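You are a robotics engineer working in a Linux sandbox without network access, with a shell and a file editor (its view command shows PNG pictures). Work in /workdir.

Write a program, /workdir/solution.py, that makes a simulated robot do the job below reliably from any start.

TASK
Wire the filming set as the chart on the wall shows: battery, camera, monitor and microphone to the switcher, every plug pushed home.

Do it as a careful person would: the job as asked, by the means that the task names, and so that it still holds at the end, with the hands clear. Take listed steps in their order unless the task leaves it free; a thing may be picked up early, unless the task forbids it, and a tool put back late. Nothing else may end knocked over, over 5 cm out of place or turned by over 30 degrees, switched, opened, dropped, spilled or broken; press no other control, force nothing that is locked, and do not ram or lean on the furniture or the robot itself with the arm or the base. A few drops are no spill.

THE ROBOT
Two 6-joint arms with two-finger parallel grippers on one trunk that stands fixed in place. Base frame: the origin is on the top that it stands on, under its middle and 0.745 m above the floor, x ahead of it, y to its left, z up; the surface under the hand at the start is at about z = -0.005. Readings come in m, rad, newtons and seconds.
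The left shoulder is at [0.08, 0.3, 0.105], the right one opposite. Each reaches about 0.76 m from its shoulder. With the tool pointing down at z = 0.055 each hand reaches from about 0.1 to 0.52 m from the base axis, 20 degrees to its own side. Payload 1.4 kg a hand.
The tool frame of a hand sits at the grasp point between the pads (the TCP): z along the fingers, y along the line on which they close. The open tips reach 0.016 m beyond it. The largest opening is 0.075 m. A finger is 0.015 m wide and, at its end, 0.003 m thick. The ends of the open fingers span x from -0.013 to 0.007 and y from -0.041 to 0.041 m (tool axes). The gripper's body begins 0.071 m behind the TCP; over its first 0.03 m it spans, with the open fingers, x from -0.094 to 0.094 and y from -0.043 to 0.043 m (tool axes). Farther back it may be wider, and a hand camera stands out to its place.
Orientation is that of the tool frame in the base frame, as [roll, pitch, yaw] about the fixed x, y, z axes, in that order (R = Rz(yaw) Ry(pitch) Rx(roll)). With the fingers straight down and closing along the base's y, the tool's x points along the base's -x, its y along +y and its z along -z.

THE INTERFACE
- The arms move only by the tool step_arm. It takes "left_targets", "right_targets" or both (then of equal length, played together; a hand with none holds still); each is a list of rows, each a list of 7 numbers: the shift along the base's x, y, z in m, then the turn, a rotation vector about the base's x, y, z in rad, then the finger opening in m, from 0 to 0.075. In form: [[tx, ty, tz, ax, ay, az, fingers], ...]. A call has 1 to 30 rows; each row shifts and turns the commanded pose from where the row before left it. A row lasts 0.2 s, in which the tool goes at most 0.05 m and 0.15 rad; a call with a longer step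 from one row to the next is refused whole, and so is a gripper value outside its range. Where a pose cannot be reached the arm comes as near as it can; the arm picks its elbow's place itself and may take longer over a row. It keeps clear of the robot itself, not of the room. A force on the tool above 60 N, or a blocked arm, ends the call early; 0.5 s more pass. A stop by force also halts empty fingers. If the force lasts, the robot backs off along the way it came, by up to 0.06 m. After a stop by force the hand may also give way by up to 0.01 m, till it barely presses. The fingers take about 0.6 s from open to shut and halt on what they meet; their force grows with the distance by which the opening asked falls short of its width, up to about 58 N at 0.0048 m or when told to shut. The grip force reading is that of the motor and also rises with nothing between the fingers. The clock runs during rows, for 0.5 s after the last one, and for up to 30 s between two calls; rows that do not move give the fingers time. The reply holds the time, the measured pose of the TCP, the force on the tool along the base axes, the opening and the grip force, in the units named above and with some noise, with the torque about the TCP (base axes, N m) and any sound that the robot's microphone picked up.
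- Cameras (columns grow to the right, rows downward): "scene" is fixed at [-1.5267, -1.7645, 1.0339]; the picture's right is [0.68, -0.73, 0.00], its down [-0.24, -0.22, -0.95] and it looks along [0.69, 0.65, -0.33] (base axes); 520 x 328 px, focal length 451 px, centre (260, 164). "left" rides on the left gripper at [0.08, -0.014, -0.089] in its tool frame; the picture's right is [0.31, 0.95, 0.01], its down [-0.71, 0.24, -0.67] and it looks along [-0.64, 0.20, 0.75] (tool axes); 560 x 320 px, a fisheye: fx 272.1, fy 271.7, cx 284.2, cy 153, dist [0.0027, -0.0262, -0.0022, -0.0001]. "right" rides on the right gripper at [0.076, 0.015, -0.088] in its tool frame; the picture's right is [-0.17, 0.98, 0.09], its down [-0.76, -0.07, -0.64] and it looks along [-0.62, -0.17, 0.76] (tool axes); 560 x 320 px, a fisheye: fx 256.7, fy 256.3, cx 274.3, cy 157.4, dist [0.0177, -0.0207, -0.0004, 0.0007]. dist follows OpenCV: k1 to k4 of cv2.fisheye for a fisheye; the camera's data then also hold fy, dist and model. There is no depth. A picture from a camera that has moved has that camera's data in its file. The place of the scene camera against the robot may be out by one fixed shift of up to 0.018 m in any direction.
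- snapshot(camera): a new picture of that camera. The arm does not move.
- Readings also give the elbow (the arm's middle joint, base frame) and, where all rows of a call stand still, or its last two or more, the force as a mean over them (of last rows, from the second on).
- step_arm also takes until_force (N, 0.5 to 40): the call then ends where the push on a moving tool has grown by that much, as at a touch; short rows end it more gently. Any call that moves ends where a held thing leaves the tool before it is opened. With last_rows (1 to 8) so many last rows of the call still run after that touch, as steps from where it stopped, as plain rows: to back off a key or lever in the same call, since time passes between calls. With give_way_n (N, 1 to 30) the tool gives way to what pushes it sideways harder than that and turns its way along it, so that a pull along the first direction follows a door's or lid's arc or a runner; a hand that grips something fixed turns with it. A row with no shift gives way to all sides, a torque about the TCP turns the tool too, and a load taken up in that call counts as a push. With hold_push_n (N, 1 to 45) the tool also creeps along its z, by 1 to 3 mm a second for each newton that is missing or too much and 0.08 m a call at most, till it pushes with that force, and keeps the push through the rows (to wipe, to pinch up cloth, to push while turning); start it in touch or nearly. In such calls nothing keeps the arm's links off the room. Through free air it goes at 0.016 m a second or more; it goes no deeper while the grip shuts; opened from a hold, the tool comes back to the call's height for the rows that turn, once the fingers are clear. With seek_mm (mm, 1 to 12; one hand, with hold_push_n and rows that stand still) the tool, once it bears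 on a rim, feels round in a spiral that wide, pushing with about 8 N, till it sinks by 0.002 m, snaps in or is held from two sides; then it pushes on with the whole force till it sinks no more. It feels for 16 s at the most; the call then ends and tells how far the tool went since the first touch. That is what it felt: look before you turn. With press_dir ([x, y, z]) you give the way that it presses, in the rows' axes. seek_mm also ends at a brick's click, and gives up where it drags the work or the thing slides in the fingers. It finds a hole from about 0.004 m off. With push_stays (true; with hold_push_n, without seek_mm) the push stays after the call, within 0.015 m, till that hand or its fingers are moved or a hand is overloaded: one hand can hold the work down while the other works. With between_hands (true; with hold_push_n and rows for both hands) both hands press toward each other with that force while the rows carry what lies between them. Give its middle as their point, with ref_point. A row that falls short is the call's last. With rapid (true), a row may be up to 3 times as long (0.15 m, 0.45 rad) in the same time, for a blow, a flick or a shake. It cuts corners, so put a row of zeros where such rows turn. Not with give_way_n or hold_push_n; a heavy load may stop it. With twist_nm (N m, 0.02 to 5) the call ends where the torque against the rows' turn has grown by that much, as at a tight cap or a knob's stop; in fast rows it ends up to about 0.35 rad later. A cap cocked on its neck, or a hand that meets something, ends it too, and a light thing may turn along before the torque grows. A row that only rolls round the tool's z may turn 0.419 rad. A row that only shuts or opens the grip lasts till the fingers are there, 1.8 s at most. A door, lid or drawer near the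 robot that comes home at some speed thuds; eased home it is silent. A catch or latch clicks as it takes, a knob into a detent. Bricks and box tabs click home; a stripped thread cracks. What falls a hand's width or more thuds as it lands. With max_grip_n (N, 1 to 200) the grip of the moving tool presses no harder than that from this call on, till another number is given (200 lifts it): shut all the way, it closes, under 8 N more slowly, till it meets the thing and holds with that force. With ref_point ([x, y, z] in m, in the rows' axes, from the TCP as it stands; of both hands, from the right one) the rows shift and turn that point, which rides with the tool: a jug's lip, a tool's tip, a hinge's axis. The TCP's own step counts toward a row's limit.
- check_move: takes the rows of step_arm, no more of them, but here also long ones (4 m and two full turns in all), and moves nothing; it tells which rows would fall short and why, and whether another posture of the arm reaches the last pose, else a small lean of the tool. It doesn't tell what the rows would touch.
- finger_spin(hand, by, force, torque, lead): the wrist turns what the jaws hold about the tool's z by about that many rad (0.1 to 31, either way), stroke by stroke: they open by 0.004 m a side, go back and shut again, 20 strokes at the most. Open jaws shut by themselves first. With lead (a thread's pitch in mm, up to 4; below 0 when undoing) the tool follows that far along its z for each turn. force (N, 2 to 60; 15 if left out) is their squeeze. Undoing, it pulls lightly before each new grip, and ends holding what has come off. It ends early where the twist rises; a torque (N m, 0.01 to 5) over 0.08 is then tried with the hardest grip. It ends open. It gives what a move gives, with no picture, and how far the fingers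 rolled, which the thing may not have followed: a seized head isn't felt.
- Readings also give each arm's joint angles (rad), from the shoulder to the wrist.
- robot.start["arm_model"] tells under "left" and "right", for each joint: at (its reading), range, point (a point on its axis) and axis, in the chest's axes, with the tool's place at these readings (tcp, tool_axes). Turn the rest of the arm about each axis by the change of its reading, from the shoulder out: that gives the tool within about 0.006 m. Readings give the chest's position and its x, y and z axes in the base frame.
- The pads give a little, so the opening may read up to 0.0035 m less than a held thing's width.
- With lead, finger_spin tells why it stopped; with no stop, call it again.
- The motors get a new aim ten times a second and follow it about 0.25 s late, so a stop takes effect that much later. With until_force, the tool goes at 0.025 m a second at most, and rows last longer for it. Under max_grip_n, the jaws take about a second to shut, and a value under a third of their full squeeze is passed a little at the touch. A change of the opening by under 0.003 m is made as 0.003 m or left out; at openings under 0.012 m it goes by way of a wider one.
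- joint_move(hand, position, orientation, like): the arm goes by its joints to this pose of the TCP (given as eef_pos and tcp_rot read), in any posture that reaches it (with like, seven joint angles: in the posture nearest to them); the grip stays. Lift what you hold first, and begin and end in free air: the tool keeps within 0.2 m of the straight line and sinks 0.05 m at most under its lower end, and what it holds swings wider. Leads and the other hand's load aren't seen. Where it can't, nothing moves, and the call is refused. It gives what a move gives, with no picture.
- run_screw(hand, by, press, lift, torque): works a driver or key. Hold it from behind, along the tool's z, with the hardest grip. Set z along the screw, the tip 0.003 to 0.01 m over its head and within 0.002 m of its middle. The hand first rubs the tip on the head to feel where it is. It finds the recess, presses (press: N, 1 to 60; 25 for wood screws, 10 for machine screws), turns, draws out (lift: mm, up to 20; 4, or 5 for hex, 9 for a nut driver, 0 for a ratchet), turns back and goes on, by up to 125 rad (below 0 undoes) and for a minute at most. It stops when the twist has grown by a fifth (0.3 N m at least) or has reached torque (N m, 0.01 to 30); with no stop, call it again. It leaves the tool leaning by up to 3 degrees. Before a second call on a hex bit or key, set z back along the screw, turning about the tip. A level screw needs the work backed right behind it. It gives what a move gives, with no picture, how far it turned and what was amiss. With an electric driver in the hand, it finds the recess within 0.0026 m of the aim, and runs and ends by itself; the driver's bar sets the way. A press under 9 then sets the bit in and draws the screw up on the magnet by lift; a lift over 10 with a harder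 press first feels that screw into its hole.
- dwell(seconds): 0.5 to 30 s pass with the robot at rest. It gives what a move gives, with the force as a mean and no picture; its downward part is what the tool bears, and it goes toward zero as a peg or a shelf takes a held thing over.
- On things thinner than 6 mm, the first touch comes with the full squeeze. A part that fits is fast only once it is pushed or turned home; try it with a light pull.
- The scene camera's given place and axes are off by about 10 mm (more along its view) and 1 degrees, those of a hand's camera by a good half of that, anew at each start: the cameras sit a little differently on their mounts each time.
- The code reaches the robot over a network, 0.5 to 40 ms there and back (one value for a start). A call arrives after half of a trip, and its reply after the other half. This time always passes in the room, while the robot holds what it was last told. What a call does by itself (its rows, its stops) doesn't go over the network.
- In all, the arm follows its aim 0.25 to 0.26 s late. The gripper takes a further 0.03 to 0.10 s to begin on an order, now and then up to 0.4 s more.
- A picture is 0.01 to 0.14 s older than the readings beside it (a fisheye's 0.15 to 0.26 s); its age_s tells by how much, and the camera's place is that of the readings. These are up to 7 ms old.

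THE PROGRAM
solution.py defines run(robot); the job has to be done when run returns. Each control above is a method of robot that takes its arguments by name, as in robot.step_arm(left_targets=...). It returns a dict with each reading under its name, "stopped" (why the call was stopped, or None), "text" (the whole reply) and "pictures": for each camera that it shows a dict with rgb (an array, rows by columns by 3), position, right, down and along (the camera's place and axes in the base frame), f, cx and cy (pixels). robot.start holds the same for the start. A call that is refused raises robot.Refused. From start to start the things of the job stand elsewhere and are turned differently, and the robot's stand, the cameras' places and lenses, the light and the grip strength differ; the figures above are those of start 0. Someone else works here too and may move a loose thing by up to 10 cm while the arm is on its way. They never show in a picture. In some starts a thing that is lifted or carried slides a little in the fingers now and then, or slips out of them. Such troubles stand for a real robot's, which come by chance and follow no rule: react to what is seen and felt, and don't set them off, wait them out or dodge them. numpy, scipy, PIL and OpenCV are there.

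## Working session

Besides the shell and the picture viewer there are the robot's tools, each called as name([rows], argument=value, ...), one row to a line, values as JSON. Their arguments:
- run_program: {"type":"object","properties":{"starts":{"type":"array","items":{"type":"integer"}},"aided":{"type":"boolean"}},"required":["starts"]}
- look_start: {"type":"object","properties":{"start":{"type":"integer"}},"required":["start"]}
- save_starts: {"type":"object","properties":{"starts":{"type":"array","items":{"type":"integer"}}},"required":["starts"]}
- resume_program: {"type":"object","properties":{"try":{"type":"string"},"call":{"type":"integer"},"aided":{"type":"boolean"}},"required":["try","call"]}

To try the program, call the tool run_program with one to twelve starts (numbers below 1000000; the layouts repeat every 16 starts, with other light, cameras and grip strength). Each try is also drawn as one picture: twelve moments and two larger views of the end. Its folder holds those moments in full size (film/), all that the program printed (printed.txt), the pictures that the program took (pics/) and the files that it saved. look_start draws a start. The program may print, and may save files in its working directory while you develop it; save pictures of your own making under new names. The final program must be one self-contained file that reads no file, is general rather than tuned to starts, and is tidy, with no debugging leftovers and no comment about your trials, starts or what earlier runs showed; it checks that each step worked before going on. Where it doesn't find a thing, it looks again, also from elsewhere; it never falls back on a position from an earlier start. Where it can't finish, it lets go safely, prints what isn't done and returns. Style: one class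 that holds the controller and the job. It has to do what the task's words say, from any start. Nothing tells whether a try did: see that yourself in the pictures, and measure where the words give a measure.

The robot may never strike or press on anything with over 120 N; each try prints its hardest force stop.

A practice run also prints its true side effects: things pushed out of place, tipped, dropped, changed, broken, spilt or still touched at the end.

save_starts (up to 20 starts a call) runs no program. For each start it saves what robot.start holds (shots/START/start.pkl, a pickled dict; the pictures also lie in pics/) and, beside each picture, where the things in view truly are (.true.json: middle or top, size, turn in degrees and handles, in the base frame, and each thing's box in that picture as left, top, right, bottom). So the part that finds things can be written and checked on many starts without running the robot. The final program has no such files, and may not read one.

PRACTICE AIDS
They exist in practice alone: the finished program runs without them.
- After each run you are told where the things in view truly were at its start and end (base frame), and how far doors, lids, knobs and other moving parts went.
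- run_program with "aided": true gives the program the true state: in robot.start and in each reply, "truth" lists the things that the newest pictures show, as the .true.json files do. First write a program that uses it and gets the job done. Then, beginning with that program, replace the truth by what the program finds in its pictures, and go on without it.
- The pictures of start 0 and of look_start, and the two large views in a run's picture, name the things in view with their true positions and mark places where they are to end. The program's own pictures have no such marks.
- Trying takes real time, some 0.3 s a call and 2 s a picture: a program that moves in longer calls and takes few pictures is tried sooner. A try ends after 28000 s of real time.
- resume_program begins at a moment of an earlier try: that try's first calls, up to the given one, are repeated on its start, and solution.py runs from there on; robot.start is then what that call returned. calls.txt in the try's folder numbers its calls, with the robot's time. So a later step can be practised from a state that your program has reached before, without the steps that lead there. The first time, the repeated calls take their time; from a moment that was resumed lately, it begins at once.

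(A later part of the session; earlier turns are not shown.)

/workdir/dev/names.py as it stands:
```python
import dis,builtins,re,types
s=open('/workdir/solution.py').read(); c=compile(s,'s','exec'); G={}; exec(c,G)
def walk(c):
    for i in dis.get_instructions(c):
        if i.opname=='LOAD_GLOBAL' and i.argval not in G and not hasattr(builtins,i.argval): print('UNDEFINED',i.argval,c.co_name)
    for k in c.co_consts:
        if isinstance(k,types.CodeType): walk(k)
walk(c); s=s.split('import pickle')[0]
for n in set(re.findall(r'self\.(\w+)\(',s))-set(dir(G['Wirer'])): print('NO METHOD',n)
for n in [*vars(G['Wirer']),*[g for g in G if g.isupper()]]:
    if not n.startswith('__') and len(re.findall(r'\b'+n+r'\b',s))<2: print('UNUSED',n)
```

View /workdir/view/a.png

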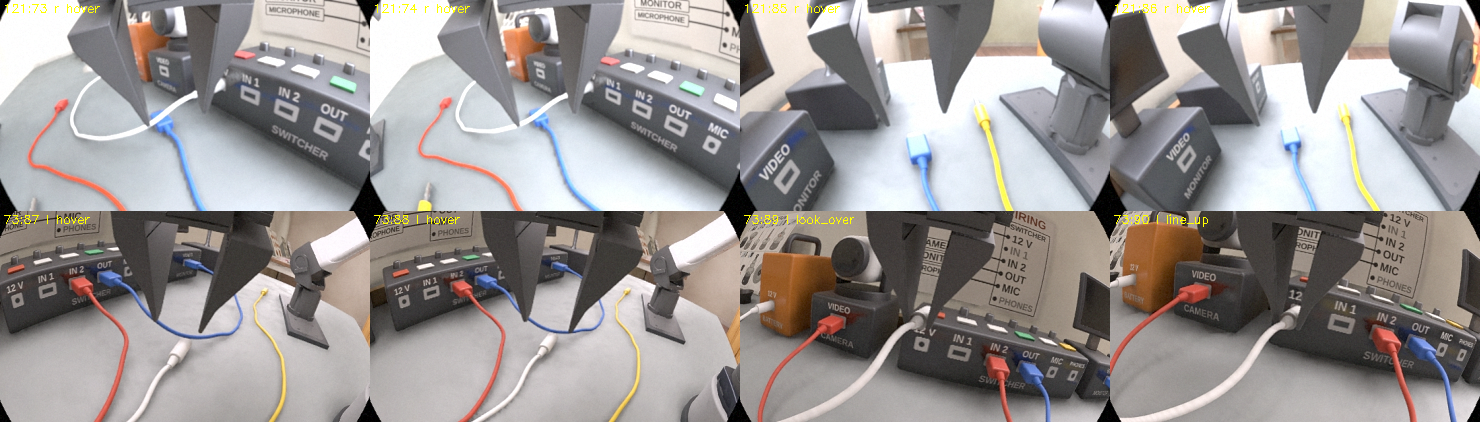

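```bash
cd /workdir && cat src/d_leads.py
```

```text
    # ---------------------------------------------------------------- finding the leads

    def cover(self, view, eye, solids):
        """The pixels that convex solids cover, each given by points on its surface."""
        mask = np.zeros(view.grey.shape, np.uint8)
        for points in solids:
            points = points[(points - eye[0]) @ eye[1][:, 2] > 0.25 * length(points - eye[0])]
            if len(points):
                cv2.fillConvexPoly(mask, cv2.convexHull(self.project(view, eye, points).round().astype(np.int32)), 1)
        return mask > 0

    @staticmethod
    def skin(centres, radii):
        ways = grid(*[[-1, -0.001, 1]] * 3)
        return (centres[:, None] + radii[:, None, None] * ways / length(ways)[:, None]).reshape(-1, 3)

    @staticmethod
    def lattice(box, count, margin=0.0):
        return box[:3] + grid(*[np.linspace(-1, 1, count)] * 3) * (box[3:6] + margin) @ turn(-UP * box[6])

    def finger_cover(self, view, sides=(1, -1), margin=0.0015):
        finger = self.skin(FINGER_BALLS[:, :3] - TOE + [0, view.opening / 2, 0], FINGER_BALLS[:, 3] + margin)
        return self.cover(view, self.eye_on_hand(view.hand), [finger * [1, side, 1] for side in sides])

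    def paint(self, view):
        """Work out where a view shows the table, and how much each pixel there looks like each lead."""
        if view.paints:
            return view.paints
        eye, solids = self.eye(view), []
        rays = self.rays(view, eye, np.stack(np.meshgrid(*map(np.arange, view.grey.shape[::-1])), -1))
        view.ranges = np.float32((eye[0][2] - self.table - 0.006) / np.maximum(-rays[..., 2], 1e-3))
        view.ground = np.float32(eye[0] + rays * view.ranges[..., None])
        for boxes, lowest in ((self.obstacles(), 0.012), (self.blocks({'battery'} & set(self.gear)), 0)):
            solids += [np.maximum(self.lattice(np.array(box), 5, 0.003), [-1, -1, self.table + lowest]) for box in boxes]
        centres, radii = view.other_arm
        solids += [self.skin(centres[part], radii[part]) for part in np.split(np.arange(len(radii)), [11, 22, 35])]
        bare = ((view.ranges < 0.55) & (rays[..., 2] < -0.3) & (cv2.erode(view.rgb.max(2), np.ones((5, 5))) > 12)
                & ~self.cover(view, eye, solids) & ~self.finger_cover(view))
        view.bare = bare.astype(np.float32)
        rgb = view.rgb / (np.median(view.rgb[bare], 0) if bare.any() else 128)
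        view.tones = {colour: rgb @ np.float32(lead.tint) for colour, lead in LEADS.items()}
        for colour, tone in view.tones.items():
            view.paints[colour] = np.clip(4 * tone / (rgb.max(2) + 0.15) - 0.8, 0, 1) * bare
        light = usual = rgb.min(2)
        filled = np.where(bare, np.maximum(light, 0.85), cv2.dilate(light * bare, np.ones((9, 9))))
        for size in (91, 61, 41, 27, 19):
            wide = cv2.morphologyEx(filled, cv2.MORPH_OPEN, np.ones((size, size)))
            usual = np.where(size > np.minimum(0.028 * view.focal[0] / view.ranges, 90), wide, usual)
        usual = np.maximum(1.06 * usual, cv2.medianBlur(np.uint8(np.where(bare, 100 * light.clip(0.85, 2.5), 100)), 61) / np.float32(100))
        step = np.maximum(cv2.dilate(light, np.ones((5, 5))) / usual - 1, 0.28)
        coloured = cv2.dilate(sum(view.paints.values()) - view.paints['white'], np.ones((3, 3)))
        view.tones['white'] = 1.5 * np.where(coloured > 0.3, 1.1 * usual, light)
        view.paints['white'] = np.clip(2 * (light / usual - 1) / step - 0.5, 0, 1) * bare
        view.covered = np.maximum(1 - view.bare, sum(view.paints.values()))
        return view.paints

    def other_leads(self, view, colour):
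        """How much each pixel looks like any lead but this one. Wired ones count less, as they may hang high above it."""
        if colour not in view.others:
            own = self.paint(view)[colour]
            beside = 1 - cv2.morphologyEx(own, cv2.MORPH_CLOSE, np.ones((9, 9)))
            others = sum(paint * (0.35 if self.loose_ends(other) == 0 else 1) for other, paint in view.paints.items() if other != colour)
            view.others[colour] = cv2.blur(others * beside, (3, 3))
        return view.others[colour]

    def plug_shape(self, colour):
        """Points on the edges of a plug's body: x towards its tip, y to the left, z up."""
        half = np.array(LEADS[colour].half)
        if LEADS[colour].kind == 'video':
            signs, ways = grid(*[[-1, 1]] * 3), grid(*[[0, 1]] * 3)[1:]
            points = signs[:, None] * (half - 1.8 + 1.8 * ways / length(ways)[:, None])
        else:
            points = half * np.array([np.c_[np.full(24, end), circle(24)] for end in (-1, 1)])
        return points.reshape(-1, 3) * self.scale / 1000

    def outline(self, view, eye, points, count):
        """Pixels along the outlines of sets of points, with their outward normals and the length each stands for."""
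        pixels = self.project(view, eye, points)
        corners = np.take_along_axis(pixels, np.argmax(pixels @ circle(24).T, -2)[..., None], -2)[..., None, :]
        sides = np.roll(corners, -1, -3) - corners
        spans = length(sides) + 1e-9
        return corners + sides * (np.arange(count)[:, None] + 0.5) / count, sides[..., ::-1] * [1, -1] / spans[..., None], spans / count

    def lying(self, view, colour, poses):
        """Middles and edge points of plugs that show over a spot (x, y) with some yaw, rise, roll and gap to the table."""
        points = self.plug_shape(colour) @ np.swapaxes(heading(*poses[:, 2:4].T) @ heading(0, 0, poses[:, 4]), 1, 2)
        eye, heights = self.eye(view)[0], self.table + np.abs(poses[:, 5:]) - points[..., 2:].min(1)
        sights = np.c_[poses[:, :2], np.full(len(poses), self.table + 0.0065)] - eye
        middles = (eye + sights * (heights - eye[2]) / sights[:, 2:])[:, None]
        return middles, middles + points

    def plug_score(self, view, colour, poses):
        """How well the outlines of plugs in these poses fit a view, up to 1."""
        eye, paint, tone = self.eye(view), self.paint(view)[colour], view.tones[colour]
        middles, points = self.lying(view, colour, poses)
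        pixels, normals, spans = self.outline(view, eye, points, 4)
        normals *= max(1.2, 0.0008 * view.focal[0] / length(middles[0, 0] - eye[0]))
        step = self.sample(tone, pixels - normals) - self.sample(tone, pixels + normals)
        inward = self.project(view, eye, middles + 0.003 * UP)[:, None] - pixels
        filled = self.sample(paint, pixels + inward * (0.55 if colour == 'white' else 0.3))
        scores = np.average(np.mean(step / np.hypot(step, 0.15) - 0.5 * (1 - filled), 2), 1, spans[..., 0])
        return scores - np.abs(poses[:, 3:]) @ [0.05, 0.02, 2]

    def ridge(self, view, colour, points, yaws):
        """How clearly a cord shows behind these points, running along these yaws, and how far it would be hidden there."""
        eye, paints = self.eye(view), self.paint(view)
        line = points * [1, 1, 0] + (self.table + 0.004) * UP - np.linspace(0.006, 0.018, 5)[:, None, None] * ahead(yaws)
        flank = np.cross(line - eye[0], ahead(yaws))
        flank *= 0.007 / length(flank)[..., None]
        middle, *flanks = (self.sample(paints[colour], self.project(view, eye, line + side * flank)) for side in (0, 1, -1))
        hidden = self.sample(view.covered, self.project(view, eye, line)) - middle
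        return (middle - np.maximum(*flanks)).mean(0), hidden.mean(0)

    def trace(self, views, colour, place):
        """Follow the cord from a plug for as long as it shows: x, y, the yaw back to the plug, and the way from it."""
        point, yaw = np.r_[place[:2], 0] - 0.02 * ahead(place[2]), place[2]
        cord, bends, blind = [], np.radians(np.arange(-88, 89, 4)), 0
        for behind in np.arange(0.03, 0.415, 0.01):
            seen, hidden = np.max([self.ridge(view, colour, point, yaw + bends) for view in views], 0)
            best = np.argmax(np.convolve(seen, [0.1, 0.25, 0.3, 0.25, 0.1], 'same') - 0.2 * np.abs(bends) - 0.3 * (np.abs(bends) > 0.7))
            blind = 0 if seen[best] > 0.45 else blind + 1
            if seen[best] + hidden[best] < 0.3 or blind > 3:
                break
            yaw += bends[best]
            point = point - 0.01 * ahead(yaw)
            cord += [[*point[:2], yaw, behind]] * (not blind)
        return np.reshape(cord, (-1, 4))

    def buried(self, views, plug, others):
        """Whether the lead of one of these other plugs lies across a plug's cord, and so breaks its colour."""
        way = np.vstack([plug.place, plug.cord])
        line = np.stack([np.interp(np.arange(0.03, max(way[-1, 3], 0.04), 0.001), way[:, 3], column) for column in way.T[:3]], -1)
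        middles = line * [1, 1, 0] + (self.table + 0.004) * UP
        points, clearness, breaks = middles[:, None] + np.linspace(-0.007, 0.007, 15)[:, None] * ahead(line[:, 2:] + np.pi / 2), [], []
        for view in views:
            paints, pixels = self.paint(view), self.project(view, self.eye(view), points)
            widths = self.sample(paints[plug.colour], pixels).sum(1)
            crossed = np.max([self.sample(paints[other.colour], pixels) for other in others], (0, 2)) > 0.5
            breaks.append(crossed & (widths < 0.25 * grey_closing(widths, 31) - 0.2))
            clearness.append(grey_erosion(self.sample(view.bare, pixels).min(1), 21) / length(middles - self.eye(view)[0]))
        near = self.apart(middles, np.vstack([part for other in others for part in (other.place, other.cord)])) < 0.015
        return np.any(np.array(breaks)[np.argmax(clearness, 0), np.arange(len(line))] & near & (np.max(clearness, 0) > 1))

    @staticmethod
    def apart(points, others):
        """How far each point is from the nearest of the others, seen from above."""
        return length(points[..., None, :2] - others[:, :2]).min(-1, initial=1)

    def usual_loop(self, link):
        """The line along which a lead usually hangs between two sockets."""
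        (first, second), share = (self.socket(*socket) for socket in link), np.linspace(0, 1, 81)[:, None]
        bulge = -3 * share * (1 - share) * (np.c_[1 - share, share] @ ahead(np.array([self.gear[name][3] for name, _ in link])))
        lines = first + (second - first) * share ** 2 * (3 - 2 * share) + np.multiply.outer(np.arange(0.02, 0.31, 0.004), bulge)
        ways = np.cumsum(length(np.diff(lines, axis=1, prepend=lines[:, :1])), 1)
        best = np.argmin(np.abs(ways[:, -1] - LEAD_LENGTH))
        heights = self.table + 0.004 + (SOCKET_HEIGHT - 0.004) * np.exp(-(3.5 * np.minimum(share, 1 - share)) ** 3)
        return np.hstack([np.interp(share * ways[best, -1], ways[best], column) for column in lines[best].T[:2]] + [heights])

    def find_loop(self, views, colour):
        """The line along which a wired lead hangs; of one that is plugged in at one end, the part that stands out."""
        link = [socket for socket in self.seated if self.seated[socket] == colour]
        usual = self.usual_loop((link[0], link[-1]))
        if len(link) == 1:
            return usual[:14]
        angles, orders = np.linspace(0, np.pi, len(usual))[:, None], np.arange(1, 9)
        waves = np.clip(2.5 * np.sin(angles) - 0.5, 0, 1) * np.sin(angles * orders)
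        spread = np.outer(orders ** -0.8, [0.04, 0.04, 0.012]).ravel()
        gaps = [cv2.distanceTransform(np.uint8(self.paint(view)[colour] < 0.5), cv2.DIST_L2, 5).clip(0, 60) for view in views]
        sights = [(view, self.eye(view), (1 - np.log1p(gap / 2)) * view.bare) for view, gap in zip(views, gaps)]

        def score(changes):
            lines = usual + waves @ changes.reshape(len(changes), -1, 3)
            seen = sum(self.sample(match, self.project(view, eye, lines[:, ::2])).mean(1) for view, eye, match in sights)
            stretch = length(np.diff(lines, axis=1)) * (len(usual) - 1) / LEAD_LENGTH - 1
            return (seen / np.sqrt(len(views)) - 2 * np.mean(stretch ** 2, 1) - 0.01 * length(changes / spread) ** 2
                    - 100 * np.maximum(self.table - lines[..., 2], 0).mean(1))

        return usual + waves @ climb(score, 0 * spread, spread, rounds=100, count=150)[1].reshape(-1, 3)

    def find_loops(self, views):
        self.loops = np.vstack([self.loops[:0], *(self.find_loop(views, colour) for colour in set(self.seated.values()))])

    def find_end(self, views, colour):
        """A stand-in for a plug that doesn't show: the end of its cord, away from its socket. A list of one or none."""
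        anchor, ends = self.anchor(colour), []
        for view in views:
            points = np.repeat(view.ground[self.paint(view)[colour] > 0.8][::15][:2500], 12, 0)
            yaws = np.arange(len(points)) * np.pi / 12
            for seed in np.argsort(-self.ridge(view, colour, points, yaws)[0])[:1] if len(points) else []:
                for yaw in yaws[seed] + [0, np.pi]:
                    for x, y, back, _ in self.trace(views, colour, np.r_[points[seed, :2], yaw])[-1:]:
                        place = np.r_[[x, y] - 0.02 * ahead(back)[:2], back + np.pi, 0]
                        cord = self.trace(views, colour, place)
                        score = 0.01 * min(len(cord), 15) + (length(place[:2] - anchor[0][:2]) if anchor else 0)
                        ends += [Record(colour=colour, place=place, score=score, cord=cord, rolled=False, seen=False)] * (len(cord) > 9)
        return self.distinct(ends)[:1]

    def find_spots(self, view, colour, spot):
        """Where a close view shows the cord at, before and behind a spot that was seen from afar."""
        aside, twist = grid(np.arange(-0.04, 0.0405, 0.0005), np.radians(np.arange(-40, 41, 4))).T
        yaws, spots = spot[2] + twist, []
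        for along in np.arange(max(-0.02, 0.04 - spot[3]), 0.025, 0.01):
            points = np.r_[spot[:2], 0] - along * ahead(spot[2]) + np.outer(aside, ahead(spot[2] + np.pi / 2))
            seen = np.mean([self.ridge(view, colour, points + lead * ahead(yaws), yaws)[0] for lead in (0.006, 0.018)], 0)
            best = np.argmax(cv2.blur(seen.reshape(-1, 21), (5, 9)).ravel() - 5 * np.abs(aside))
            spots += [[*points[best, :2], yaws[best], spot[3] + along]] * int(seen[best] > 0.6)
        return np.reshape(spots, (-1, 4))

    def find_plugs(self, view, colour):
        """The plugs of this colour that lie on the table in a view, the clearest first."""
        paint, plugs = self.paint(view)[colour], []
        depth = cv2.distanceTransform((paint > 0.5).astype(np.uint8), cv2.DIST_L2, 5) * view.ranges / view.focal[0]
        for _ in range(25):
            pixel = np.unravel_index(np.argmax(depth), depth.shape)
            if depth[pixel] < (0.003 if colour == 'white' else 0.004):
                break
            depth[length(view.ground - view.ground[pixel]) < 0.02] = 0
            fits = partial(self.plug_score, view, colour)
            score, pose = climb(fits, np.r_[view.ground[pixel][:2], 0, 0, 0, 0], FLAT_SPREAD, count=120)
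            if (0.55 if colour == 'white' else 0.2) < score < 0.9:
                better, other = climb(fits, pose, ASKEW_SPREAD, rounds=16)
                score, pose = (better - 0.03, other) if better - 0.03 > score else (score, pose)
            middle, yaws = self.lying(view, colour, pose[None])[0][0, 0], pose[2] + [0, np.pi]
            necks = middle - np.multiply.outer(np.outer([1, -1], np.linspace(0.017, 0.025, 5)), heading(*pose[2:4])[:, 0])
            necks = self.sample(paint, self.project(view, self.eye(view), necks)).mean(1)
            cords = [self.trace([view], colour, np.r_[pose[:2], yaw]) for yaw in yaws]
            rear = np.argmax([min(len(cord), 6) for cord in cords] + necks * (1 if colour == 'white' else 10))
            if score > 0.6 and len(cords[rear]) + (necks[rear] > 0.6) * (1 if colour == 'white' else 2) >= 2:
                score += 0.01 * min(len(cords[rear]), 6) - 0.6 * max(view.ranges[pixel] - 0.3, 0)
                plugs.append(Record(colour=colour, place=np.r_[middle[:2], yaws[rear], 0], score=score, cord=cords[rear],
                                    rolled=LEADS[colour].kind == 'video' and abs(pose[4]) > 0.4, seen=True))
        return self.distinct(plugs)

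    @staticmethod
    def distinct(plugs):
        kept = []
        for plug in sorted(plugs, key=lambda plug: -plug.score):
            if all(length(plug.place[:2] - other.place[:2]) > 0.025 for other in kept):
                kept.append(plug)
        return kept
```

```bash
cd /workdir; ls src dev keep; wc -l src/*; cat dev/mk.sh; ls runs | tail -12
```

```text
dev:
base.py
blk.pkl
body_blue.py
body_blue2.py
body_check.py
body_check2.py
body_frozen.py
body_gear.py
body_shove.py
body_stuck.py
e1.py
e10.py
e11.py
e12.py
e13.py
e14.py
e15.py
e16.py
e17.py
e18.py
e19.py
e2.py
e20.py
e21.py
e22.py
e23.py
e24.py
e25.py
e26.py
e27.py
e28.py
e29.py
e3.py
e30.py
e31.py
e32.py
e33.py
e34.py
e35.py
e4.py
e5.py
e6.py
e7.py
e8.py
e9.py
ed.py
faces.py
feas.py
geo.py
lay.py
layouts.pkl
lg.sh
lg2.sh
m_003.pkl
m_004_start12.pkl
m_004_start6.pkl
mk.sh
mock.py
mont.py
names.py
odd.sh
off.py
phys.py
reached.pkl
res.py
show.py
show2.py
srch.py
t1.py
t10.py
t11.py
t12.py
t13.py
t14.py
t15.py
t16.py
t17.py
t18.py
t19.py
t2.py
t20.py
t21.py
t22.py
t23.py
t24.py
t25.py
t26.py
t3.py
t30.py
t31.py
t32.py
t33.py
t34.py
t35.py
t36.py
t37.py
t38.py
t39.py
t4.py
t40.py
t41.py
t42.py
t43.py
t44.py
t45.py
t46.py
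t47.py
t48.py
t49.py
t5.py
t50.py
t51.py
t52.py
t53.py
t54.py
t55.py
t6.py
t60.py
t61.py
t62.py
t63.py
t64.py
t65.py
t66.py
t67.py
t68.py
t69.py
t7.py
t8.py
t9.py
tilt.py
top.py
tr.py
wrap.py
wrap0.py

keep:
src022
src027
src030
src033
src036
src039b
src040
src044
v022.py

src:
a_head.py
b_motion.py
c_faces.py
d_leads.py
d_wall.py
e_pick.py
f_insert.py
g_gear.py
h_job.py
z_main.py
   188 src/a_head.py
   284 src/b_motion.py
   250 src/c_faces.py
   240 src/d_leads.py
    44 src/d_wall.py
   269 src/e_pick.py
   239 src/f_insert.py
   102 src/g_gear.py
   246 src/h_job.py
     4 src/z_main.py
  1866 total
#!/bin/bash
cd /workdir; if [ "$1" = final ]; then cat src/*.py > solution.py; else cat src/[a-y]_*.py dev/wrap.py $1 > solution.py; fi; python -m py_compile solution.py && wc -l solution.py; rm -rf __pycache__
python dev/names.py
043_start77
043_start80
043_start89
043_start93
044_start121
044_start137
044_start57
044_start65
044_start70
044_start71
044_start73
044_start89
```

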